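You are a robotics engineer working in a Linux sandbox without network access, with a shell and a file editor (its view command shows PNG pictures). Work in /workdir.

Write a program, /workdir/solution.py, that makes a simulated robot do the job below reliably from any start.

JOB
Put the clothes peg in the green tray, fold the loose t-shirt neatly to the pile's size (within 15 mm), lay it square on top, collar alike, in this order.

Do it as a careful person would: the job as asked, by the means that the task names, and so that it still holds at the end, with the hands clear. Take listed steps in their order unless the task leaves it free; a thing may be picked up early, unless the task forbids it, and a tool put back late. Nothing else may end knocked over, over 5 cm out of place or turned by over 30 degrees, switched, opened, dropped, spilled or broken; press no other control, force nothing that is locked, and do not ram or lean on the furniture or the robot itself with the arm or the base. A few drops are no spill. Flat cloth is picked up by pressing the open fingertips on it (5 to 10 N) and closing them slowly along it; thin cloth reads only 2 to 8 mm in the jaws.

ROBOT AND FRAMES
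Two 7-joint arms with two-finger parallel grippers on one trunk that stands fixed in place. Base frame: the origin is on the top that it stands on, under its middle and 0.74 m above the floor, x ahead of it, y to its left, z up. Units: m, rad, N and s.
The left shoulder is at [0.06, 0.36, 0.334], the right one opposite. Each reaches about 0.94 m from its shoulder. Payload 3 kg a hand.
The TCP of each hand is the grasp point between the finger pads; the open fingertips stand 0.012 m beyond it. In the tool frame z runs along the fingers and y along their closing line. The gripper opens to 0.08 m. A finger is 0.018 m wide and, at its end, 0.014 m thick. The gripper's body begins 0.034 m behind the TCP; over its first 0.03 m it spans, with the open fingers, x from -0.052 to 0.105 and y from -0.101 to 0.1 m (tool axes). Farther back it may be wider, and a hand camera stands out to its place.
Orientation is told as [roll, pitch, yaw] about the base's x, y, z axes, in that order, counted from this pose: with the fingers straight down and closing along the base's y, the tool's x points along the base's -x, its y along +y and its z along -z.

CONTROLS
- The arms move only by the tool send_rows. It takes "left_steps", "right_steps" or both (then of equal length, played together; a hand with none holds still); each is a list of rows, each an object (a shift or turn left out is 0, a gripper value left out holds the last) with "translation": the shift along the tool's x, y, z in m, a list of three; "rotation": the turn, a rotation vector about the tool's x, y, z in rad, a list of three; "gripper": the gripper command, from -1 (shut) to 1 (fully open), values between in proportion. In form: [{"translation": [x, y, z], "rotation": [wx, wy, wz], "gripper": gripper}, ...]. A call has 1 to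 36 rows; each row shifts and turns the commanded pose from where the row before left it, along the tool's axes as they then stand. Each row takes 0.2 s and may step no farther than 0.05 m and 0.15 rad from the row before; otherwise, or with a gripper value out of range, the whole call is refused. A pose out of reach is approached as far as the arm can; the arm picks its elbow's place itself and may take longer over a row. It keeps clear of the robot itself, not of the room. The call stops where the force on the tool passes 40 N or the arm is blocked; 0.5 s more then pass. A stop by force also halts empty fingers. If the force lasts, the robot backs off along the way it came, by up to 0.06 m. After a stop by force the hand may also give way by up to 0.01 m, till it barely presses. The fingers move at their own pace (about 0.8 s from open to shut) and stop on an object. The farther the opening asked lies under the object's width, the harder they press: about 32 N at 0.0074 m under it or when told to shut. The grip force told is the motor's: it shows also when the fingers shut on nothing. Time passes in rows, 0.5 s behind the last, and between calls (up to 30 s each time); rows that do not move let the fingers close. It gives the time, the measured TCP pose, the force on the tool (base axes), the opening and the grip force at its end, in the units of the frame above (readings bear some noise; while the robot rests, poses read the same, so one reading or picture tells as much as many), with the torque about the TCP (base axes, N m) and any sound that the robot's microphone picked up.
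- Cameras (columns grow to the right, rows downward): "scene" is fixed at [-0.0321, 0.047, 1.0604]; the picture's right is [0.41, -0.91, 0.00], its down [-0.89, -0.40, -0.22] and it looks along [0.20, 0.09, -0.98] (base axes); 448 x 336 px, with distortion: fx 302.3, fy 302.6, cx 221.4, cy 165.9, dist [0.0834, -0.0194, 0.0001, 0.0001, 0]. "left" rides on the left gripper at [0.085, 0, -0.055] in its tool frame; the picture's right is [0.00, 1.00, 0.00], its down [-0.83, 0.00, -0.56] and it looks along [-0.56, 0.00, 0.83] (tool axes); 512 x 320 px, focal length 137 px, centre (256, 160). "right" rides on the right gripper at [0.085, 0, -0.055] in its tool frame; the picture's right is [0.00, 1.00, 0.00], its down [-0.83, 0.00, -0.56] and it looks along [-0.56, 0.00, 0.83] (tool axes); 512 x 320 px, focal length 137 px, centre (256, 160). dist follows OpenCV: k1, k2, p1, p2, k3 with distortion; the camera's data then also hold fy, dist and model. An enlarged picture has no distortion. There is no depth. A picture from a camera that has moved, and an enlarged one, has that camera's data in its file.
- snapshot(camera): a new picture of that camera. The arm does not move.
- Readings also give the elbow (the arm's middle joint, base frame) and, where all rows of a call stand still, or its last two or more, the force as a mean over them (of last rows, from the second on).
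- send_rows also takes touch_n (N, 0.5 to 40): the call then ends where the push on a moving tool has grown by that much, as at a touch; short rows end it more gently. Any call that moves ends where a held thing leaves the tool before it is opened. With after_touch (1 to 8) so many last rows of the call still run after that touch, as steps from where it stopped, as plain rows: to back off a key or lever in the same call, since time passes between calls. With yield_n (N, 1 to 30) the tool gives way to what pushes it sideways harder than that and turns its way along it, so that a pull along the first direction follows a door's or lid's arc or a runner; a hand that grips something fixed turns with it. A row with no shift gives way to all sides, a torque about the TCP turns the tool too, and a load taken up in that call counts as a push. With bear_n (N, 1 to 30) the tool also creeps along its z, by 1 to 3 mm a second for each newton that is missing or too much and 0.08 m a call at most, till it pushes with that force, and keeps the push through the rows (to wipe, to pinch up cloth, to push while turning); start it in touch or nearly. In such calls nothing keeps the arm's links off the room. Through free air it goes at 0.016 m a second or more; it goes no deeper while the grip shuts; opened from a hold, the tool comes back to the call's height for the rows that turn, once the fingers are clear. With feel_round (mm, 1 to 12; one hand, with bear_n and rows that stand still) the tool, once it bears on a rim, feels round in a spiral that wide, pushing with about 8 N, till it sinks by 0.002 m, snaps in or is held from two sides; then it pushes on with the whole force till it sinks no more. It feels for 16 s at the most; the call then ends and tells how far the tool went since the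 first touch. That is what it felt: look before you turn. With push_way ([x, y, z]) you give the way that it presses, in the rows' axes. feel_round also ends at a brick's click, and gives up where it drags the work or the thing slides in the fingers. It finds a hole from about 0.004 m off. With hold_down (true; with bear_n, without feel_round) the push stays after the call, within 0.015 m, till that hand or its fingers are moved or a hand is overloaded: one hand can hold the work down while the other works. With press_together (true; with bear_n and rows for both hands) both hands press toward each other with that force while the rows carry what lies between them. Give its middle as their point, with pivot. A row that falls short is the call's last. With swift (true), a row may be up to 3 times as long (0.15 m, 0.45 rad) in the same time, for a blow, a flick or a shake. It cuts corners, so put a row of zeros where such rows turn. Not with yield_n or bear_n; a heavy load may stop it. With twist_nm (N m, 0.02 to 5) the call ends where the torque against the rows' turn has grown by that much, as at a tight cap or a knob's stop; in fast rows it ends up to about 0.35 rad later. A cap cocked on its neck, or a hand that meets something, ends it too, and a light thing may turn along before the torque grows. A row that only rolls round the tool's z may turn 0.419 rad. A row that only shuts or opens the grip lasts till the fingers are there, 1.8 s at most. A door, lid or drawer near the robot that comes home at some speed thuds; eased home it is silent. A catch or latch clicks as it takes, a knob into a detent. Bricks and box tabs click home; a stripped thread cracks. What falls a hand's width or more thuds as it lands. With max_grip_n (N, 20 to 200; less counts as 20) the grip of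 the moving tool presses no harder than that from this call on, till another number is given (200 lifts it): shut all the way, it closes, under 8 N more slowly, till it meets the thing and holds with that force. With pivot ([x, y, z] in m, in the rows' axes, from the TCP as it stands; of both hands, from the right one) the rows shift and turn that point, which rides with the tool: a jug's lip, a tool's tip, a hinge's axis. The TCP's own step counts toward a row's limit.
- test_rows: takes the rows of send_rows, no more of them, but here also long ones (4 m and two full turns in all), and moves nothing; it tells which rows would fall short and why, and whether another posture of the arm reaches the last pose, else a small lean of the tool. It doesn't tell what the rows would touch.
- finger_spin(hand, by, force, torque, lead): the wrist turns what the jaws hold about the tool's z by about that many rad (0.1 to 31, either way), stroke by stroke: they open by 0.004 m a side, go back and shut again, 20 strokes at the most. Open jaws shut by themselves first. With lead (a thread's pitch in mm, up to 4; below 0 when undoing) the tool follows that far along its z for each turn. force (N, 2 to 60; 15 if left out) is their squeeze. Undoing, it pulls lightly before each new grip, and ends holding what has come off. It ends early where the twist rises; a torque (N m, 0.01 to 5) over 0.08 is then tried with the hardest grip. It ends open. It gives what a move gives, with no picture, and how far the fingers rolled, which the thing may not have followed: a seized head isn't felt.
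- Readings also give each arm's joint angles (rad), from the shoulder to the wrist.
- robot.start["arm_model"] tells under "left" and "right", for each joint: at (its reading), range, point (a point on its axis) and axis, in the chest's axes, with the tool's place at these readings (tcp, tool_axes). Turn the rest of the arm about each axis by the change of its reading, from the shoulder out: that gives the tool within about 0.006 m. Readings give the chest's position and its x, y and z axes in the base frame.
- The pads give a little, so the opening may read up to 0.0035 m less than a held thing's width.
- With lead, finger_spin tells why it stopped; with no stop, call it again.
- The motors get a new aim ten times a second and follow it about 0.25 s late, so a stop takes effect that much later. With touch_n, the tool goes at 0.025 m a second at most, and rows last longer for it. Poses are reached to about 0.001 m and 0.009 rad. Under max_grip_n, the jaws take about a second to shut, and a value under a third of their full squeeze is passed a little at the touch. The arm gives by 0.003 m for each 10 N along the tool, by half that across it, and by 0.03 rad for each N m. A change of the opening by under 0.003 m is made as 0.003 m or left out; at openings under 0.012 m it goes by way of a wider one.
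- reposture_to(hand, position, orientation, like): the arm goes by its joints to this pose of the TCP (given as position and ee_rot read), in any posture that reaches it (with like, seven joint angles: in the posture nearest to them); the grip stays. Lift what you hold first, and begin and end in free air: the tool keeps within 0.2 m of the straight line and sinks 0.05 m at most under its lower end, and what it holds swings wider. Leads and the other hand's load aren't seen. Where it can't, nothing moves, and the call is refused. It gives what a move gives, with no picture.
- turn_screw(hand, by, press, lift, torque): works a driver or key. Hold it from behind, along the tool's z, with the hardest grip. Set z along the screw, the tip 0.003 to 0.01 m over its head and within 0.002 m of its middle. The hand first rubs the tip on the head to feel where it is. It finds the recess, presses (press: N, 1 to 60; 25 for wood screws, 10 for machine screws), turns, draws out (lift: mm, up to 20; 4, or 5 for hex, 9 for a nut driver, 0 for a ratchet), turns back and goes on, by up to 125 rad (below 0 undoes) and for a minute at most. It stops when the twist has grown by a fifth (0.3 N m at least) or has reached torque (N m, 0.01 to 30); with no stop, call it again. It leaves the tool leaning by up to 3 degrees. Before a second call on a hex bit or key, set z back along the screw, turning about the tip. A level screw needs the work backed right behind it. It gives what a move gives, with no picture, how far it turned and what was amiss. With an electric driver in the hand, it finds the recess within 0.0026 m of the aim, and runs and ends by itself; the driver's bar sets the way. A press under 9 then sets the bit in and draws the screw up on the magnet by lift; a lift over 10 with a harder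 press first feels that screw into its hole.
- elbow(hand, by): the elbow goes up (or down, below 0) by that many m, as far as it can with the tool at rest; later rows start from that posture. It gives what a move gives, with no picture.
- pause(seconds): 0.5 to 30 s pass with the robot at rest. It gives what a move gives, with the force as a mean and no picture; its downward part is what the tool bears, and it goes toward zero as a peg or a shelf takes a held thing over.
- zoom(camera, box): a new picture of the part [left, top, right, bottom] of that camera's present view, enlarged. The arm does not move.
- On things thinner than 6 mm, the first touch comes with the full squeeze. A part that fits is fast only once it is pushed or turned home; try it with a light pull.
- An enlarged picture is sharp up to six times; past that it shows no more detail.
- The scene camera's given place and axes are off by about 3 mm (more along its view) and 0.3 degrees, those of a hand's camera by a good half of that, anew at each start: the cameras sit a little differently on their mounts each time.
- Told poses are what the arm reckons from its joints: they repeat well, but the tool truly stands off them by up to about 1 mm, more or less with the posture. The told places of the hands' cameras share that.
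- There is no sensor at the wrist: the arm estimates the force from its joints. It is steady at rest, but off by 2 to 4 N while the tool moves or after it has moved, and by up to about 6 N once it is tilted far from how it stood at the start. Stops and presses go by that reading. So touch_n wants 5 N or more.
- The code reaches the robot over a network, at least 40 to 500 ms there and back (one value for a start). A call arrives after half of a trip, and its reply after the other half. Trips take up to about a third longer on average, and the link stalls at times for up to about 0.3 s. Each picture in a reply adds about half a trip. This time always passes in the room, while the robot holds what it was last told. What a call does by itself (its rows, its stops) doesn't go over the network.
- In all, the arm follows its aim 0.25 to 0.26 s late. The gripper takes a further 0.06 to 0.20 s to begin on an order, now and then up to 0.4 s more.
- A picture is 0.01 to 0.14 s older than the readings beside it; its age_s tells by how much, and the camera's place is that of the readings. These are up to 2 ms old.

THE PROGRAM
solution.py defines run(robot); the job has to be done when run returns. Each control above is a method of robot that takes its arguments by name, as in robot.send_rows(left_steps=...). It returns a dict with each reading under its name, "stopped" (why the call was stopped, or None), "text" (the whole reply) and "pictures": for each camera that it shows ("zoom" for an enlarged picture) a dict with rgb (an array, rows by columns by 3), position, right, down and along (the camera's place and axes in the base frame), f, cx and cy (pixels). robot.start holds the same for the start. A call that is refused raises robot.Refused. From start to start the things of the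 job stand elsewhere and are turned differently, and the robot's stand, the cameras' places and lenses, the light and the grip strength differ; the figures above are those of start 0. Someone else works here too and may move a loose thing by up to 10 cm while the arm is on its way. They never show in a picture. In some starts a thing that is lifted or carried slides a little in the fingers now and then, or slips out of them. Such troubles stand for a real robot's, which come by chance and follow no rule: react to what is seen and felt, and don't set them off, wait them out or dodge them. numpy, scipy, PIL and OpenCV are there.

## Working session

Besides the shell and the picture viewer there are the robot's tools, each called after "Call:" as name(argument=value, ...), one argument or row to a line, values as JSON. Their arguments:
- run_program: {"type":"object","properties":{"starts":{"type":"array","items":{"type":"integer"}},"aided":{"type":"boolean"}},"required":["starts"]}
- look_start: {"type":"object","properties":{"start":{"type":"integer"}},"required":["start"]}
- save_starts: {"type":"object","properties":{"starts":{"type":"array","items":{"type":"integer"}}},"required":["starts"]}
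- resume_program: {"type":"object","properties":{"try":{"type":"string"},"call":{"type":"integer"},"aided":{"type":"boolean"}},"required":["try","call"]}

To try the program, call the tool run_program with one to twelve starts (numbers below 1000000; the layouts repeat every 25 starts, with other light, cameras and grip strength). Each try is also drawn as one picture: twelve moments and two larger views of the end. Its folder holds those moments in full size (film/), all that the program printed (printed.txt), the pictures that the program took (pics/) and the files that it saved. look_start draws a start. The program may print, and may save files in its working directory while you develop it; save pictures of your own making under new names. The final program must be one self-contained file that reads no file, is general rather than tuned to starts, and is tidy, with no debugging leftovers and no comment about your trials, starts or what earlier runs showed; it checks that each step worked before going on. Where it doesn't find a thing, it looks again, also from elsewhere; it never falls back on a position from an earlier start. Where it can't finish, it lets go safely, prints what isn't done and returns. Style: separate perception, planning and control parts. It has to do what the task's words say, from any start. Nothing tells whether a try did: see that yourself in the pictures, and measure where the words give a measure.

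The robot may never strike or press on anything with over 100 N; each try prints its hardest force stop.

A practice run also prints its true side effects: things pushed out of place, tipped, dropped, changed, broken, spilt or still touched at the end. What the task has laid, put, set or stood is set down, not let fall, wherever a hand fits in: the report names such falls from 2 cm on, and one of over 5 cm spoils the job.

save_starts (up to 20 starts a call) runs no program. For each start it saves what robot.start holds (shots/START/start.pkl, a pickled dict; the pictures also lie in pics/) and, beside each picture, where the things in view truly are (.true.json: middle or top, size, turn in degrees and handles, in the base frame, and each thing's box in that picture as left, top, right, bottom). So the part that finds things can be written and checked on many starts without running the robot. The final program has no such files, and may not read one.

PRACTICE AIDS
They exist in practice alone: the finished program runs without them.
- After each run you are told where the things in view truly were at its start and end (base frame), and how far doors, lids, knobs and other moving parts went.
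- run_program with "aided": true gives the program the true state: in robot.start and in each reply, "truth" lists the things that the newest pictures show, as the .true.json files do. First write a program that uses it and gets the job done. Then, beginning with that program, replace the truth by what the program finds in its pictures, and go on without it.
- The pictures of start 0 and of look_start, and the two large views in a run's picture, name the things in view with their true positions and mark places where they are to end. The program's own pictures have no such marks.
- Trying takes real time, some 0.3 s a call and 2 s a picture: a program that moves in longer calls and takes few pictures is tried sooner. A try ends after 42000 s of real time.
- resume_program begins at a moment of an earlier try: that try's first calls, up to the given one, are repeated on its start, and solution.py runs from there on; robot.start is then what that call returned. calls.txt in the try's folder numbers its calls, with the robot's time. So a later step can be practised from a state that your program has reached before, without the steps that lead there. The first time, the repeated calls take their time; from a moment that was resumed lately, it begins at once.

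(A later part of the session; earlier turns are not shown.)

```bash
cd /workdir && ls -la . src dev && cat dev/mk.sh && cat src/10_geom.py && cat src/20_see.py
```

```text
.:
total 68
drwxr-xr-x  9 agent agent  4096 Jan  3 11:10 .
drwxr-xr-x 22 root  root   4096 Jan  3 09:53 ..
drwxr-xr-x  3 agent agent  4096 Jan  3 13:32 dev
drwxr-xr-x  2 agent agent  4096 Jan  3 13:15 old
drwxr-xr-x  2 agent agent  4096 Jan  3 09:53 pics
drwxr-xr-x 71 agent agent  4096 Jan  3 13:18 runs
drwxr-xr-x 27 agent agent  4096 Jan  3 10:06 shots
-rw-r--r--  1 agent agent 28773 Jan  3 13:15 solution.py
drwxr-xr-x  2 agent agent  4096 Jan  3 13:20 src
drwxr-xr-x  3 agent agent  4096 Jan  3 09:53 start0

dev:
total 12312
drwxr-xr-x 3 agent agent    4096 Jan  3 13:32 .
drwxr-xr-x 9 agent agent    4096 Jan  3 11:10 ..
drwxr-xr-x 2 agent agent    4096 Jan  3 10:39 __pycache__
-rw-r--r-- 1 agent agent 1024071 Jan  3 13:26 a.png
-rw-r--r-- 1 agent agent 2228711 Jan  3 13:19 b.png
-rw-r--r-- 1 agent agent    4828 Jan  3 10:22 base.py
-rw-r--r-- 1 agent agent 1242162 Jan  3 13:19 c.png
-rw-r--r-- 1 agent agent 2135932 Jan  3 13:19 d.png
-rw-r--r-- 1 agent agent     839 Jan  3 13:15 exp.py
-rw-r--r-- 1 agent agent     623 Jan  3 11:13 expB.py
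-rw-r--r-- 1 agent agent    3120 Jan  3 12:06 explib.py
-rw-r--r-- 1 agent agent    1824 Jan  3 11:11 fake.py
-rw-r--r-- 1 agent agent     121 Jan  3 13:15 fk.py
-rw-r--r-- 1 agent agent     317 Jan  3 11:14 fk55.py
-rw-r--r-- 1 agent agent     872 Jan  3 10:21 kin.py
-rw-r--r-- 1 agent agent     669 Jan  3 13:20 lib.py
-rw-r--r-- 1 agent agent    1622 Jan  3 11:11 logbot.py
-rw-r--r-- 1 agent agent 2018613 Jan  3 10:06 m0.png
-rw-r--r-- 1 agent agent 1653128 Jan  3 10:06 m18.png
-rw-r--r-- 1 agent agent 2161430 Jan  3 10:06 m9.png
-rw-r--r-- 1 agent agent    4218 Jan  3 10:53 mini.py
-rw-r--r-- 1 agent agent     135 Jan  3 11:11 mk.sh
-rw-r--r-- 1 agent agent     753 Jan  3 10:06 mont.py
-rw-r--r-- 1 agent agent    1702 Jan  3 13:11 reachmap.py
-rw-r--r-- 1 agent agent    1146 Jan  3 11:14 room_truth.py
-rw-r--r-- 1 agent agent    2870 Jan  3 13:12 search.py
-rw-r--r-- 1 agent agent     967 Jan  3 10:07 t1.py
-rw-r--r-- 1 agent agent     441 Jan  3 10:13 t2.py
-rw-r--r-- 1 agent agent     608 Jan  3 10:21 t3.py
-rw-r--r-- 1 agent agent    1276 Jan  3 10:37 t4.py
-rw-r--r-- 1 agent agent    2070 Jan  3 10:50 t5.py
-rw-r--r-- 1 agent agent    1004 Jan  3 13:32 t6.py
-rw-r--r-- 1 agent agent    1348 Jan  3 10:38 truthroom.py
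-rw-r--r-- 1 agent agent     782 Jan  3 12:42 tv.py
-rw-r--r-- 1 agent agent    1222 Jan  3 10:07 util.py
-rw-r--r-- 1 agent agent       1 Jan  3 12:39 variant

src:
total 48
drwxr-xr-x 2 agent agent  4096 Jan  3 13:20 .
drwxr-xr-x 9 agent agent  4096 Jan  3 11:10 ..
-rw-r--r-- 1 agent agent  2470 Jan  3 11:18 10_geom.py
-rw-r--r-- 1 agent agent 11800 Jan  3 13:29 20_see.py
-rw-r--r-- 1 agent agent 14971 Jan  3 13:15 40_arm.py
-rw-r--r-- 1 agent agent  4605 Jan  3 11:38 60_control.py
cd /workdir; cat src/10_geom.py src/40_arm.py src/60_control.py dev/room_truth.py dev/logbot.py dev/explib.py dev/exp.py > solution.py
import heapq
import itertools
import math

import cv2
import numpy as np
from scipy import ndimage, optimize
from scipy.spatial.transform import Rotation

cv2.setNumThreads(1)

HANDS = ("left", "right")
OTHER = {"left": "right", "right": "left"}
SHOULDER = {"left": np.array([0.06, 0.36]), "right": np.array([0.06, -0.36])}
FINGERS_DOWN = np.diag([-1.0, 1.0, -1.0])
FULL_OPENING = 0.08


class Trouble(Exception):
    """A step did not work out; the message says which."""


# ================================================================ geometry

def unit(v):
    v = np.asarray(v, float)
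    return v / np.maximum(np.linalg.norm(v, axis=-1, keepdims=True), 1e-9)


def heading(v):
    v = np.asarray(v)
    return np.arctan2(v[..., 1], v[..., 0])


def direction(angle):
    return np.stack([np.cos(angle), np.sin(angle)], -1)


def left_of(v):
    return np.asarray(v)[..., ::-1] * [-1, 1]


def wrap(angle, period=2 * math.pi):
    return (angle + period / 2) % period - period / 2


def dist(a, b):
    return np.linalg.norm(np.asarray(a, float) - b, axis=-1)


def turn_2d(angle):
    c, s = math.cos(angle), math.sin(angle)
    return np.array([[c, -s], [s, c]])


def pose(xy, z, yaw, pitch=0.0, roll=0.0):
    """A hand's pose: x, y, z, roll, pitch, yaw."""
    return np.array([xy[0], xy[1], z, roll, pitch, yaw], float)


def raised(hand_pose, z):
    return np.r_[hand_pose[:2], z, hand_pose[3:]]


def tool_axes(angles):
    angles = np.asarray(angles, float)
    turns = Rotation.from_euler("xyz", angles.reshape(-1, 3)).as_matrix()
    return turns.reshape(angles.shape + (3,)) @ FINGERS_DOWN


class Box:
    """A rectangle on the table: centre, heading of its first axis, size along both axes, height."""

    def __init__(self, centre, angle, size, height=0.0):
        self.centre, self.angle = np.array(centre, float), float(angle)
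        self.size, self.height = np.array(size, float), height

    def local(self, points):
        return (np.asarray(points) - self.centre) @ turn_2d(self.angle)

    def world(self, points):
        return np.asarray(points) @ turn_2d(self.angle).T + self.centre

    def corners(self):
        return self.world(np.array([[1, 1], [-1, 1], [-1, -1], [1, -1]]) * self.size / 2)

    def gap(self, points):
        """Distance from the outline, below 0 inside."""
        over = np.abs(self.local(points)) - self.size / 2
        return np.linalg.norm(np.maximum(over, 0), axis=-1) + np.minimum(over.max(-1), 0)


# ================================================================ perception: pictures

CLOTH_WARMTH = 0.25
WORK_AREA = Box((0.25, 0.0), 0.0, (0.5, 0.7))


def project(picture, points):
    """Columns and rows at which points show in a picture, and whether they do."""
    ray = points - np.asarray(picture["position"])
    depth = np.maximum(ray @ picture["along"], 1e-6)
    x, y = ray @ picture["right"] / depth, ray @ picture["down"] / depth
    valid = np.ones(x.shape, bool)
    if picture.get("dist") is not None:
        k1, k2, p1, p2, k3 = picture["dist"]
        r2 = x * x + y * y
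        valid, radial = r2 < 2, 1 + r2 * (k1 + r2 * (k2 + r2 * k3))
        x, y = x * radial + 2 * p1 * x * y + p2 * (r2 + 2 * x * x), y * radial + p1 * (r2 + 2 * y * y) + 2 * p2 * x * y
    column, row = picture["cx"] + picture["f"] * x, picture["cy"] + picture.get("fy", picture["f"]) * y
    rows, columns = picture["rgb"].shape[:2]
    valid &= (column > 1) & (column < columns - 2) & (row > 1) & (row < rows - 2)
    return np.where(valid, column, -9).astype("f4"), np.where(valid, row, -9).astype("f4"), valid


def disc(radius):
    return cv2.getStructuringElement(cv2.MORPH_ELLIPSE, (2 * round(radius) + 1,) * 2)


class TopView:
    """A picture redrawn as seen from straight above, true to scale at one height, with the table's colour as white."""

    def __init__(self, picture, area, z=0.0, step=0.002):
        self.area, self.step = area, step
        self.local = np.stack(np.meshgrid(*[np.arange(-s / 2, s / 2, step) for s in area.size], indexing="ij"), -1)
        self.points = area.world(self.local)
        columns, rows, self.seen = project(picture, np.insert(self.points, 2, z, axis=-1))
        rgb = cv2.remap(np.asarray(picture["rgb"], "f4"), columns, rows, cv2.INTER_LINEAR) + 4
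        pale = self.seen & (rgb.min(-1) > 0.55 * rgb.max(-1)) & (rgb.max(-1) > 70)
        near = pale & (WORK_AREA.gap(self.points) < 0.1)
        sample = near if near.sum() > 200 else pale
        self.tint = rgb / (np.median(rgb[sample], 0) if sample.any() else 180)
        red, green, blue = np.moveaxis(self.tint, -1, 0)
        self.brightness = self.tint.mean(-1)
        self.warmth = np.where(self.seen, (red - blue) / (red + blue), 0)
        self.greenness = np.where(self.seen, (green - np.maximum(red, blue)) / (green + red), 0)

    def opened(self, mask, radius):
        return cv2.morphologyEx(mask.astype("u1"), cv2.MORPH_OPEN, disc(radius / self.step)) > 0

    def closed(self, mask, radius):
        return cv2.morphologyEx(mask.astype("u1"), cv2.MORPH_CLOSE, disc(radius / self.step)) > 0

    def grown(self, mask, radius):
        return cv2.dilate(mask.astype("u1"), disc(radius / self.step)) > 0

    def blobs(self, mask, least_area):
        """The connected parts of a mask with their holes filled, the largest first."""
        labels, count = ndimage.label(ndimage.binary_fill_holes(mask))
        areas = np.bincount(labels.ravel(), minlength=count + 1) * self.step ** 2
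        return [labels == i for i in np.argsort(-areas) if i and areas[i] >= least_area]

    def outline(self, mask):
        contours = cv2.findContours(mask.astype("u1"), cv2.RETR_EXTERNAL, cv2.CHAIN_APPROX_NONE)[0]
        columns, rows = max(contours, key=len)[:, 0].T
        return self.points[rows, columns]


def box_around(points, angle=None, height=0.0):
    """The smallest box round points, with the long side first unless the heading of its first axis is given."""
    if angle is None:
        _, size, degrees = cv2.minAreaRect(np.asarray(points, "f4"))
        angle = math.radians(degrees + (90 if size[1] > size[0] else 0))
    local = points @ turn_2d(angle)
    low, high = local.min(0), local.max(0)
    return Box(turn_2d(angle) @ (low + high) / 2, angle, high - low, height)


def long_axis(points):
    return float(heading(np.linalg.eigh(np.cov(points.T))[1][:, 1]))


# ================================================================ perception: the table and the things on it

PEG_SIZE, PEG_HEIGHT, TRAY_HEIGHT, PILE_HEIGHT, UNKNOWN_HEIGHT = (0.074, 0.011), 0.017, 0.028, 0.042, 0.15


class Survey:
    """Many pictures laid over each other on the plane of the table."""

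    def __init__(self, pictures):
        self.views = [TopView(picture, Box((0.3, 0.0), 0.0, (1.9, 2.3)), 0.0, 0.005) for picture in pictures]
        self.grid, self.points = self.views[0], self.views[0].points
        for view, picture in zip(self.views, pictures):
            view.seen &= dist(view.points, picture["position"][:2]) < 2.4 * picture["position"][2]
        self.count = sum(view.seen.astype(int) for view in self.views)

    def share(self, test):
        """For each point, the share of the pictures showing it in which it passes a test."""
        return sum((test(view) & view.seen).astype(int) for view in self.views) / np.maximum(self.count, 1)

    def table(self):
        """The box whose sides lie on long, straight steps from bright to dark. It holds the robot's feet."""
        slope = 0
        for view in self.views:
            level = ndimage.gaussian_filter(np.log(view.brightness), 1.0)
            steps = np.stack(np.gradient(level), -1) * ~view.grown(~view.seen, 0.025)[..., None]
            slope = slope + steps / np.maximum(np.linalg.norm(steps, axis=-1, keepdims=True), 0.03)
        slope = slope / np.sqrt(np.maximum(self.count, 1))[..., None]
        strong = np.linalg.norm(slope, axis=-1) > 0.3
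        points, slope, feet = self.points[strong], slope[strong], np.array([POST_FOOT, *SHOULDER.values()])

        def edge(angle, keep=True, beyond=0.04):
            out = direction(angle)
            inwards = np.clip(-slope @ out, 0, None) * (np.abs(slope @ left_of(out)) < 0.4 * np.abs(slope @ out)) * keep
            votes, at = np.histogram(points @ out, np.arange((feet @ out).max() + beyond, 1.6, 0.002), weights=inwards)
            votes = ndimage.gaussian_filter1d(votes, 2.0)
            return votes.max(), at[votes.argmax()] + 0.001

        angles, within = np.radians(np.arange(0, 90, 0.5)), [True] * 4
        for _ in range(3):
            around = lambda angle: [edge(angle + i * math.pi / 2, within[i - 1] & within[i - 3]) for i in range(4)]
            angle = max(angles, key=lambda angle: sum(votes for votes, _ in around(angle)))
            reach = np.array([at for _, at in around(angle)])
            within = [points @ direction(angle + i * math.pi / 2) < reach[i] for i in range(4)]
            angles = angle + np.radians(np.linspace(-0.6, 0.6, 9))
        return Box(turn_2d(angle) @ (reach[:2] - reach[2:]) / 2, angle, reach[:2] + reach[2:])

    def tray_spot(self, table):
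        green = (self.share(lambda view: view.greenness > 0.1) > 0.5) & (table.gap(self.points) < 0)
        blobs = self.grid.blobs(self.grid.opened(green, 0.02), 0.004)
        return self.points[blobs[0]].mean(0) if blobs else None

    def cloth_spots(self, table):
        """The middles of the two broadest patches of cloth."""
        cloth = (self.share(lambda view: view.warmth > CLOTH_WARMTH) >= 0.5) & (table.gap(self.points) < 0.02)
        depth = ndimage.distance_transform_edt(ndimage.binary_fill_holes(cloth)) * self.grid.step
        spots = []
        while len(spots) < 2 and depth.max() > 0.04:
            spots.append(self.points[np.unravel_index(depth.argmax(), depth.shape)])
            depth[dist(self.points, spots[-1]) < 0.15] = 0
        return spots

    def other_things(self, table, known):
        """Boxes round whatever else stands on the table, told by marks that show there from every side."""
        def marked(view):
            detail = np.abs(view.tint - ndimage.gaussian_filter(view.tint, (2, 2, 0))).max(-1)
            return view.closed((detail > 0.1) & (table.gap(view.points) < -0.015), 0.035)

        things = (self.share(marked) > 0.7) & (self.count > 1)
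        for centre, radius in [(POST_FOOT, 0.2), *[(base, 0.2) for base in SHOULDER.values()], *known]:
            things &= dist(self.points, centre) > radius
        boxes = [box_around(self.points[blob], table.angle, UNKNOWN_HEIGHT)
                 for blob in self.grid.blobs(self.grid.opened(things, 0.015), 0.004)]
        return [Box(box.centre, box.angle, box.size + 0.03, box.height) for box in boxes]


def around(spot, size, angle=0.0):
    return Box(spot, angle, (size, size))


def nearest_blob(view, blobs, spot):
    return min(blobs, key=lambda blob: dist(view.points[blob].mean(0), spot), default=None)


def find_tray(picture, spot):
    view = TopView(picture, around(spot, 0.4), TRAY_HEIGHT)
    blob = nearest_blob(view, view.blobs(view.opened(view.closed(view.greenness > 0.06, 0.008), 0.006), 0.007), spot)
    if blob is None or (view.grown(blob, 0.004) & ~view.seen).any():
        return None
    return box_around(view.points[blob], height=TRAY_HEIGHT)


def find_pile(picture, spot, height=PILE_HEIGHT):
    """The box round a folded shirt, its first axis toward the collar, and the share of the box that the shirt fills."""
    view = TopView(picture, around(spot, 0.5), height - PILE_HEIGHT / 2, 0.001)
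    cloth = ndimage.binary_fill_holes(view.warmth > CLOTH_WARMTH)
    depth = ndimage.distance_transform_edt(cloth) * view.step
    core = nearest_blob(view, view.blobs(depth > 0.055, 1e-4), spot)
    if core is None:
        return None, 0.0
    blob = cloth & (ndimage.distance_transform_edt(~core) * view.step < 0.09)
    blob = view.blobs(view.opened(blob, 0.008), 0)[0]
    if (view.grown(blob, 0.003) & ~view.seen).any():
        return None, 0.0
    points = view.points[blob]
    box = box_around(points, height=height)
    for _ in range(2):
        along, across = box.local(view.outline(blob)).T
        sides = [(np.abs(along) < 0.35 * box.size[0]) & (sign * across > 0) for sign in (1, -1)]
        slope = np.mean([np.polyfit(along[side], across[side], 1)[0] for side in sides])
        box = box_around(points, box.angle + slope, height)
    along = box.local(points)[:, 0]
    if along[np.abs(along) > box.size[0] / 2 - 0.02].mean() > 0:
        box.angle = wrap(box.angle + math.pi)
    return box, len(points) * view.step ** 2 / box.size.prod()


def find_peg(picture, area, allowed, z=0.0):
    """The peg as a tan bar in an area, among the points allowed; None if there is no such bar."""
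    view = TopView(picture, area, z + 0.8 * PEG_HEIGHT)
    cloth = view.grown(sum(view.blobs(view.warmth > CLOTH_WARMTH + 0.13, 0.002), ~view.seen), 0.006)
    tan = np.clip(view.warmth, 0, 0.25) * (view.brightness > 0.3) * (view.greenness < 0.03)
    free, offsets = (~cloth).astype("f4"), np.stack(np.mgrid[-25:26, -25:26], -1) * view.step
    mean = lambda kernel: (cv2.filter2D(tan.astype("f4") * free, -1, kernel.astype("f4"))
                           / np.maximum(cv2.filter2D(free, -1, kernel.astype("f4")), 0.6 * kernel.sum()))
    angles, scores = np.radians(np.arange(0, 180, 7.5)), []
    for angle in angles:
        along, across = np.moveaxis(offsets @ turn_2d(angle), -1, 0)
        inside = [mean((np.abs(across) < 0.004) & (np.abs(along - at) < 0.015)) for at in (-0.015, 0.015)]
        beside = [mean((np.abs(across - at) < 0.004) & (np.abs(along) < 0.03)) for at in (-0.017, 0.017)]
        scores.append(np.minimum(*inside) - np.maximum(*beside))
    scores = np.array(scores) * (view.seen & ~cloth & allowed(view.points))
    turn, *at = np.unravel_index(scores.argmax(), scores.shape)
    if scores.max() < 0.07:
        return None
    rough = Box(view.points[tuple(at)], area.angle + angles[turn], (PEG_SIZE[0] + 0.03, PEG_SIZE[1] + 0.012))
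    points = view.points[(rough.gap(view.points) < 0) & ~cloth & (tan > tan[tuple(at)] - 0.5 * scores.max())]
    return Box(points.mean(0), long_axis(points), PEG_SIZE, PEG_HEIGHT) if len(points) > 40 else None
```

```bash
cd /workdir && cat src/40_arm.py && cat src/60_control.py
```

```text
# ================================================================ planning: arms

HAND_BALLS = np.array([(0.0, 0.0, -0.075, 0.055), (0.0, 0.065, -0.07, 0.042), (0.0, -0.065, -0.07, 0.042),
                       (0.08, 0.0, -0.065, 0.032), (0.0, 0.0, -0.14, 0.055), (0.0, 0.0, -0.22, 0.06)])
BALL_RADII = np.r_[0.07, 0.06, 0.075, 0.065, 0.065, 0.065, 0.07, HAND_BALLS[:, 3]]
HAND_UNDERSIDE = np.array([(0.02, 0.1, -0.036), (-0.02, 0.1, -0.036), (0.02, -0.1, -0.036), (-0.02, -0.1, -0.036),
                           (-0.052, 0.0, -0.036), (0.105, 0.02, -0.038), (0.105, -0.02, -0.038)])
POST_FOOT, POST_POLE, POST_RADIUS, BASE_RADIUS = np.array([0.0, 0.0]), np.array([-0.05, 0.0]), 0.045, 0.085
COMFORT = 0.03

PINCHING = (0.0, 0.45, 0.25)
SETTING_DOWN = (0.2, 0.45, 0.35)
LOW = (0.35, 0.6, 0.5)
ALOFT = (0.8, 0.9, 0.7)
RIGID = (0.0, 0.0, 0.0)


class Arm:
    """Kinematics of one arm, for many postures at once, and the least-motion rule by which it follows rows."""

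    def __init__(self, hand, model, chest):
        self.sense = -1 if hand == "left" else 1
        self.shoulder = SHOULDER[hand]
        self.zero = np.array(model["at"])
        self.limits = np.array(model["range"])
        self.points = np.array(model["point"]) + chest
        self.axes = unit(model["axis"])
        self.skew = np.cross(np.eye(3), self.axes[:, None])
        self.tcp = np.array(model["tcp"]) + chest
        self.tool = np.array(model["tool_axes"]).T

    def forward(self, joints):
        """Points on the joints' axes, these axes, the TCP and the tool's axes."""
        change = (joints - self.zero)[..., None, None]
        steps = np.eye(3) + np.sin(change) * self.skew + (1 - np.cos(change)) * (self.skew @ self.skew)
        turn, shift, points, axes = np.eye(3), np.zeros(joints.shape[:-1] + (3,)), [], []
        for i in range(7):
            points.append(turn @ self.points[i] + shift)
            turn = turn @ steps[..., i, :, :]
            axes.append(turn @ self.axes[i])
            shift = points[i] - turn @ self.points[i]
        return np.stack(points, -2), np.stack(axes, -2), turn @ self.tcp + shift, turn @ self.tool

    def follow(self, joints, position, goal_axes, rounds=2):
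        for _ in range(rounds):
            points, axes, tcp, tool = self.forward(joints)
            jacobian = np.concatenate([np.cross(axes, tcp[..., None, :] - points), axes], -1)
            error = np.concatenate([position - tcp, np.cross(tool, goal_axes, axis=-2).sum(-1) / 2], -1)
            step = np.linalg.solve(jacobian.swapaxes(-1, -2) @ jacobian + 1e-4 * np.eye(6), error[..., None])
            step = (jacobian @ step)[..., 0]
            joints = joints + step / np.maximum(np.abs(step).max(-1, keepdims=True) / 0.4, 1)
        return joints

    def posture(self, poses):
        """Joint angles for these poses with the elbow up."""
        bearing = heading(poses[..., :2] - self.shoulder)
        joints = np.zeros(poses.shape[:-1] + (7,)) + [0, 0, 0, 2.1, 0, 1.04, 0]
        joints[..., 0], joints[..., 6] = self.sense * bearing, self.sense * (bearing - poses[..., 5])
        return self.follow(joints, poses[..., :3], tool_axes(poses[..., 3:]), rounds=7)

    def pose_at(self, joints):
        _, _, tcp, tool = self.forward(joints)
        angles = Rotation.from_matrix(tool @ FINGERS_DOWN).as_euler("xyz")
        return np.r_[tcp, angles[:2], self.yaw_of(joints, angles[2])]

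    def yaw_of(self, joints, yaw):
        """The yaw counted through as the wrist's joints have turned."""
        rough = self.sense * (joints[0] + joints[2] - joints[6] - joints[4] * math.cos(joints[5]))
        return rough + wrap(yaw - rough)

    def shape(self, joints):
        """Centres of the balls that stand in for links and hand, points under the hand's body, and the TCP."""
        p, _, tcp, tool = self.forward(joints)
        upper, elbow, wrist = p[..., 2, :], p[..., 3, :], p[..., 4, :]
        links = [0.4 * p[..., 1, :] + 0.6 * upper, upper] + [elbow + s * (wrist - elbow) for s in np.linspace(0, 1, 5)]
        on_tool = lambda local: tcp[..., None, :] + local @ tool.swapaxes(-1, -2)
        return np.concatenate([np.stack(links, -2), on_tool(HAND_BALLS[:, :3])], -2), on_tool(HAND_UNDERSIDE), tcp


def cut(waypoints, counts):
    """Divides each leg of waypoints (..., n, 6) into that many equal steps; the first waypoint stays."""
    at = np.r_[0, np.concatenate([i + np.arange(1, n + 1) / n for i, n in enumerate(counts)] or [[]])]
    weights = np.maximum(1 - np.abs(at[:, None] - np.arange(waypoints.shape[-2])), 0)
    return weights @ waypoints


def steps_needed(paths, step, turn):
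    legs = np.abs(np.diff(np.stack(list(paths)), axis=1))
    need = np.maximum(np.linalg.norm(legs[..., :3], axis=-1) / step, np.linalg.norm(legs[..., 3:], axis=-1) / turn)
    return np.maximum(np.ceil(need.max(0) - 0.01), 1).astype(int)


class ArmPlanner:
    """Chooses how the hands lean and turn along given paths so that the arms stay clear of everything."""

    def __init__(self, arms, room):
        self.arms, self.room = arms, room
        self.random = np.random.default_rng(0)

    def room_spare(self, hand, joints, balls, underside):
        """Room to spare (m) between one arm and the things around it, one figure per kind of thing."""
        limits, flat, z = self.arms[hand].limits, balls[..., :2], balls[..., 2]
        column = lambda centre, top: np.hypot(dist(flat, centre), np.maximum(z - top, 0)) - BALL_RADII
        spare = [self.room.wall_gap(flat) - BALL_RADII - 0.02,
                 column(POST_FOOT, 0.1) - POST_RADIUS + 0.005,
                 column(POST_POLE, 2.0) - POST_RADIUS,
                 column(SHOULDER[OTHER[hand]], 0.38) - BASE_RADIUS - 0.02,
                 column(SHOULDER[hand], 0.34)[..., 6:] - BASE_RADIUS,
                 z[..., :7] - BALL_RADII[:7] - 0.05,
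                 2 * (underside[..., 2] - 0.018),
                 0.2 * (np.minimum(joints - limits[:, 0], limits[:, 1] - joints) - 0.04)]
        for thing in self.room.things():
            spare.append(np.maximum(thing.gap(underside[..., :2]) - 0.02, 4 * (underside[..., 2] - thing.height - 0.004)))
            if thing.height > 0.08:
                spare.append(np.hypot(np.maximum(thing.gap(flat), 0), np.maximum(z - thing.height, 0)) - BALL_RADII - 0.02)
        return np.stack([s.min(-1) for s in spare], -1)

    def spare(self, joints, goals=None):
        """Room to spare for postures of both arms; a TCP short of its goal counts as lack of room."""
        balls, parts = {}, []
        for hand in joints:
            balls[hand], underside, tcp = self.arms[hand].shape(joints[hand])
            if goals is None or hand in goals:
                parts.append(self.room_spare(hand, joints[hand], balls[hand], underside))
            if goals and hand in goals:
                parts.append(2 * COMFORT - 15 * dist(tcp, goals[hand])[..., None])
        if len(balls) == 2:
            a, b = balls.values()
            squares = (a * a).sum(-1)[..., None] + (b * b).sum(-1)[..., None, :] - 2 * a @ b.swapaxes(-1, -2)
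            gaps = np.sqrt(np.maximum(squares, 0)) - BALL_RADII[:, None] - BALL_RADII
            parts.append(gaps.min((-1, -2))[..., None] - 0.03)
        shape = np.broadcast_shapes(*[p.shape[:-1] for p in parts])
        return np.concatenate([np.broadcast_to(p, shape + p.shape[-1:]) for p in parts], -1)

    def rehearse(self, joints, tracks):
        """Room to spare along tracks (tries, steps, 6). An arm without joints starts with its elbow up."""
        trails = {hand: q for hand, q in joints.items() if hand not in tracks}
        for hand, track in tracks.items():
            arm, axes, trail = self.arms[hand], tool_axes(track[..., 3:]), []
            q = np.tile(joints[hand], (len(track), 1)) if hand in joints else arm.posture(track[:, 0])
            for i in range(track.shape[1]):
                q = arm.follow(q, track[:, i, :3], axes[:, i])
                trail.append(q)
            trails[hand] = np.stack(trail, 1)
        return self.spare(trails, {hand: track[..., :3] for hand, track in tracks.items()})

    def route(self, joints, paths, slack, generations=10):
        """Bends the waypoints' angles within slack. A hand without joints may also take hold half a turn round.

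        Returns the waypoints and the least room to spare along them."""
        paths = {hand: np.array(path, float) for hand, path in paths.items()}
        slack, counts = np.array(slack, float), steps_needed(paths.values(), 0.07, 0.35)
        options = []
        for hand, path in paths.items():
            turned = path[:, 5] - heading(path[:, :2] - SHOULDER[hand])
            middle = round((-0.78 * (1 if hand == "left" else -1) - turned.mean()) / math.pi - 0.5)
            options.append([0] if hand in joints else [middle, middle + 1])
        turns = np.array(list(itertools.product(*options)))
        bends = np.zeros(turns.shape + slack.shape)
        for generation in range(generations):
            tries = {hand: np.tile(path, (len(turns), 1, 1)) for hand, path in paths.items()}
            for i, hand in enumerate(paths):
                tries[hand][..., 3:] += bends[:, i] * slack
                tries[hand][..., 5] += math.pi * turns[:, i, None]
            spare = self.rehearse(joints, {hand: cut(t, counts) for hand, t in tries.items()})
            lack = np.maximum(1 - spare / COMFORT, 0) ** 2
            cost = lack.max(1).sum(-1) + lack.mean(1).sum(-1) + 0.6 * (bends ** 2).sum((1, 3)).mean(-1)
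            order = np.argsort(cost)[:12]
            if cost[order[0]] < 0.15 or not slack.any() or generation == generations - 1:
                return {hand: t[order[0]] for hand, t in tries.items()}, float(spare[order[0]].min())
            parents = order[(self.random.random((84, len(paths))) ** 2 * len(order)).astype(int)]
            columns = np.arange(len(paths))
            noise = self.random.normal(size=(84, len(paths)) + slack.shape)
            noise = ndimage.gaussian_filter1d(noise, 0.8, axis=2) + 0.5 * self.random.normal(size=noise[:, :, :1].shape)
            spread = 0.7 * 0.78 ** generation * self.random.random((84, len(paths), 1, 3))
            turns = np.concatenate([turns[order], turns[parents, columns]])
            bends = np.concatenate([bends[order], np.clip(0.95 * bends[parents, columns] + spread * noise, -1, 1)])

    def swing_spare(self, joints, hand, goal):
        """Least room to spare while one arm goes to a posture by its joints, leaving out tight ends."""
        trail = joints[hand] + np.linspace(0, 1, 21)[:, None] * (goal - joints[hand])
        tcp = self.arms[hand].forward(trail)[2]
        spare = self.spare({**joints, hand: trail}, {hand: tcp})
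        sag = tcp[:, 2].min() - min(tcp[0, 2], tcp[-1, 2], 0.13) + 0.04
        return min(float((spare - np.minimum(spare[[0, -1]].min(0) - 0.004, 0)).min()), sag)

    def park(self, hand, spot):
        """A posture that keeps the arm clear of the room and away from a spot on the table."""
        bearings = np.linspace(-2.2, 2.2, 23)
        poses = np.array([pose(SHOULDER[hand] + r * direction(b), 0.3, b) for b in bearings for r in (0.42, 0.52)])
        postures = self.arms[hand].posture(poses)
        spare = self.spare({hand: postures}, {hand: poses[:, :3]}).min(-1)
        outwards = -self.arms[hand].sense * wrap(poses[:, 5] - heading(spot - SHOULDER[hand]))
        return postures[np.argmax(40 * np.minimum(spare, COMFORT) - np.abs(outwards - 1.45))]

    def viewpoint(self, spot, height, hands=HANDS):
        """A hand and a posture in which its camera looks down on a spot, from as near that height as can be."""
        options = np.array(list(itertools.product(np.linspace(-1.5, 1.5, 7), (0.0, 0.06, 0.12), (0.0, 0.06, 0.12, 0.2, -0.06))))
        best = []
        for hand in hands:
            bearing = heading(spot - SHOULDER[hand])
            poses = np.array([pose(spot + 0.04 * direction(bearing + turn) - back * direction(bearing), height - lower,
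                                   bearing + turn, pitch=0.25) for turn, lower, back in options])
            postures = self.arms[hand].posture(poses)
            spare = self.spare({hand: postures}, {hand: poses[:, :3]}).min(-1)
            cost = np.abs(options) @ [0.02, 1.5, 1.0] - 30 * np.minimum(spare, COMFORT)
            best.append((cost.min(), hand, postures[cost.argmin()]))
        return min(best, key=lambda option: option[0])[1:]

    def detours(self, hand, posture):
        """Postures higher than this one and swung away from the other arm."""
        arm = self.arms[hand]
        at = arm.pose_at(posture)
        bearing, reach = heading(at[:2] - arm.shoulder), np.clip(dist(at[:2], arm.shoulder), 0.4, 0.6)
        poses = np.array([pose(arm.shoulder + reach * direction(bearing - arm.sense * swing), 0.3,
                               bearing - arm.sense * swing + 0.7 * (at[5] - bearing)) for swing in (0.0, 0.5, 1.0)])
        postures = arm.posture(poses)
        return list(postures[self.spare({hand: postures}, {hand: poses[:, :3]}).min(-1) > 0])

    def transit(self, joints, goals, barred):
        """The shortest series of one-arm swings (hand, posture) to the goals; an arm without a goal stays."""
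        stops = {hand: [joints[hand]] for hand in HANDS}
        for hand, goal in goals.items():
            if np.abs(goal - joints[hand]).max() > 0.03:
                stops[hand].append(goal)
        end = tuple(len(stops[hand]) - 1 for hand in HANDS)
        for hand in goals:
            stops[hand] += [detour for stop in stops[hand] for detour in self.detours(hand, stop)]
        postures = lambda state: {hand: stops[hand][i] for hand, i in zip(HANDS, state)}
        queue, reached = [(0.0, (0, 0), ())], set()
        while queue:
            cost, state, moves = heapq.heappop(queue)
            if state in reached:
                continue
            if moves:
                before, hand = moves[-1]
                goal = postures(state)[hand]
                if any(hand == h and np.abs(np.r_[before_q - np.r_[tuple(postures(before).values())], q - goal]).max() < 0.1
                       for h, before_q, q in barred) or self.swing_spare(postures(before), hand, goal) < 0:
                    continue
            reached.add(state)
            if state == end:
                states = [before for before, _ in moves[1:]] + [state]
                return [(hand, postures(after)[hand]) for (_, hand), after in zip(moves, states)]
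            for side, hand in enumerate(HANDS):
                for i, stop in enumerate(stops[hand]):
                    after = (i, state[1]) if side == 0 else (state[0], i)
                    if after not in reached:
                        length = 1 + 0.2 * np.abs(stop - stops[hand][state[side]]).max()
                        heapq.heappush(queue, (cost + length, after, moves + ((state, hand),)))
        raise Trouble("the arms found no free way")


# ================================================================ control

HOVER = 0.11
PINCH_HEIGHT = 0.015
PINCH_OPENING = 0.035
CAMERA_IN_TOOL = np.array([0.085, 0.0, -0.055])


class Hands:
    """Moves the two arms; every move is rehearsed first and checked afterwards."""

    def __init__(self, robot, planner):
        self.robot, self.planner, self.reading = robot, planner, robot.start

    def call(self, control, **arguments):
        reply = getattr(self.robot, control)(**arguments)
        if "left_position" in reply:
            self.reading = reply
        return reply

    def joints(self, hands=HANDS):
        return {hand: np.array(self.reading[hand + "_joint angles"]) for hand in hands}

    def pose(self, hand):
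        now = np.r_[self.reading[hand + "_position"], self.reading[hand + "_ee_rot"]]
        now[5] = self.planner.arms[hand].yaw_of(self.joints()[hand], now[5])
        return now

    def opening(self, hand):
        return self.reading[hand + "_gripper_width"]

    def force(self, hand):
        return np.array(self.reading[hand + "_force"])

    def holds(self, hand):
        return self.reading[hand + "_grasp_force"] > 4 and self.opening(hand) > 0.0007

    def play(self, paths, step=0.045, opening=None, **options):
        """Sends rows through the waypoints. Returns whether the hands got to the last one."""
        paths = {hand: np.vstack([self.pose(hand), path]) for hand, path in paths.items()}
        counts, rows = steps_needed(paths.values(), step, 0.105), {}
        grip = {} if opening is None else {"gripper": 2 * opening / FULL_OPENING - 1}
        tracks = {hand: cut(path, counts) for hand, path in paths.items()}
        for hand, track in tracks.items():
            axes = tool_axes(track[:, 3:])
            shifts = np.einsum("nji,nj->ni", axes[:-1], np.diff(track[:, :3], axis=0))
            turns = Rotation.from_matrix(axes[:-1].swapaxes(1, 2) @ axes[1:]).as_rotvec()
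            rows[hand] = [{"translation": s.tolist(), "rotation": t.tolist(), **grip} for s, t in zip(shifts, turns)]
        for first in range(0, counts.sum(), 36):
            last = min(first + 36, counts.sum())
            reply = self.call("send_rows", **{hand + "_steps": r[first:last] for hand, r in rows.items()}, **options)
            if reply["stopped"] or any(dist(self.pose(hand)[:3], tracks[hand][last, :3]) > 0.012 for hand in rows):
                return False
        return True

    def move(self, paths, slack, **options):
        """Like play, after bending the hands' angles so that the arms stay clear."""
        paths = {hand: [self.pose(hand), *path] for hand, path in paths.items()}
        route, spare = self.planner.route(self.joints(), paths, [RIGID, *slack])
        if spare < -0.02:
            raise Trouble("there is no room for the arms to make a move")
        return self.play({hand: path[1:] for hand, path in route.items()}, **options)

    def set_opening(self, hands, *openings):
        rows = [{"gripper": 2 * opening / FULL_OPENING - 1} for opening in openings]
        self.call("send_rows", **{hand + "_steps": rows for hand in hands})

    def swing(self, hand, posture):
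        goal = self.planner.arms[hand].pose_at(posture)
        try:
            self.call("reposture_to", hand=hand, position=goal[:3].tolist(), orientation=wrap(goal[3:]).tolist(),
                      like=posture.tolist())
        except self.robot.Refused:
            return False
        return np.abs(self.joints()[hand] - posture).max() < 0.5 and dist(self.pose(hand)[:3], goal[:3]) < 0.02

    def go_to(self, goals):
        """Brings the arms into the given postures through free air, by another way where one is refused."""
        barred = []
        while len(barred) < 10:
            for hand, posture in self.planner.transit(self.joints(), goals, barred):
                before = np.concatenate(list(self.joints().values()))
                if not self.swing(hand, posture):
                    barred.append((hand, before, posture))
                    break
            else:
                return
        raise Trouble("the arms found no free way")

    def pinch(self, hands):
        """Closes the fingers slowly along the cloth. Returns the hands that got hold of it."""
        openings = np.linspace(self.opening(hands[0]), 0, 5)[1:]
        rows = [{"translation": [0, 0, 1e-4], "gripper": 2 * opening / FULL_OPENING - 1} for opening in openings]
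        self.call("send_rows", **{hand + "_steps": rows + [{"gripper": -1}] for hand in hands})
        return [hand for hand in hands if self.holds(hand)]
```

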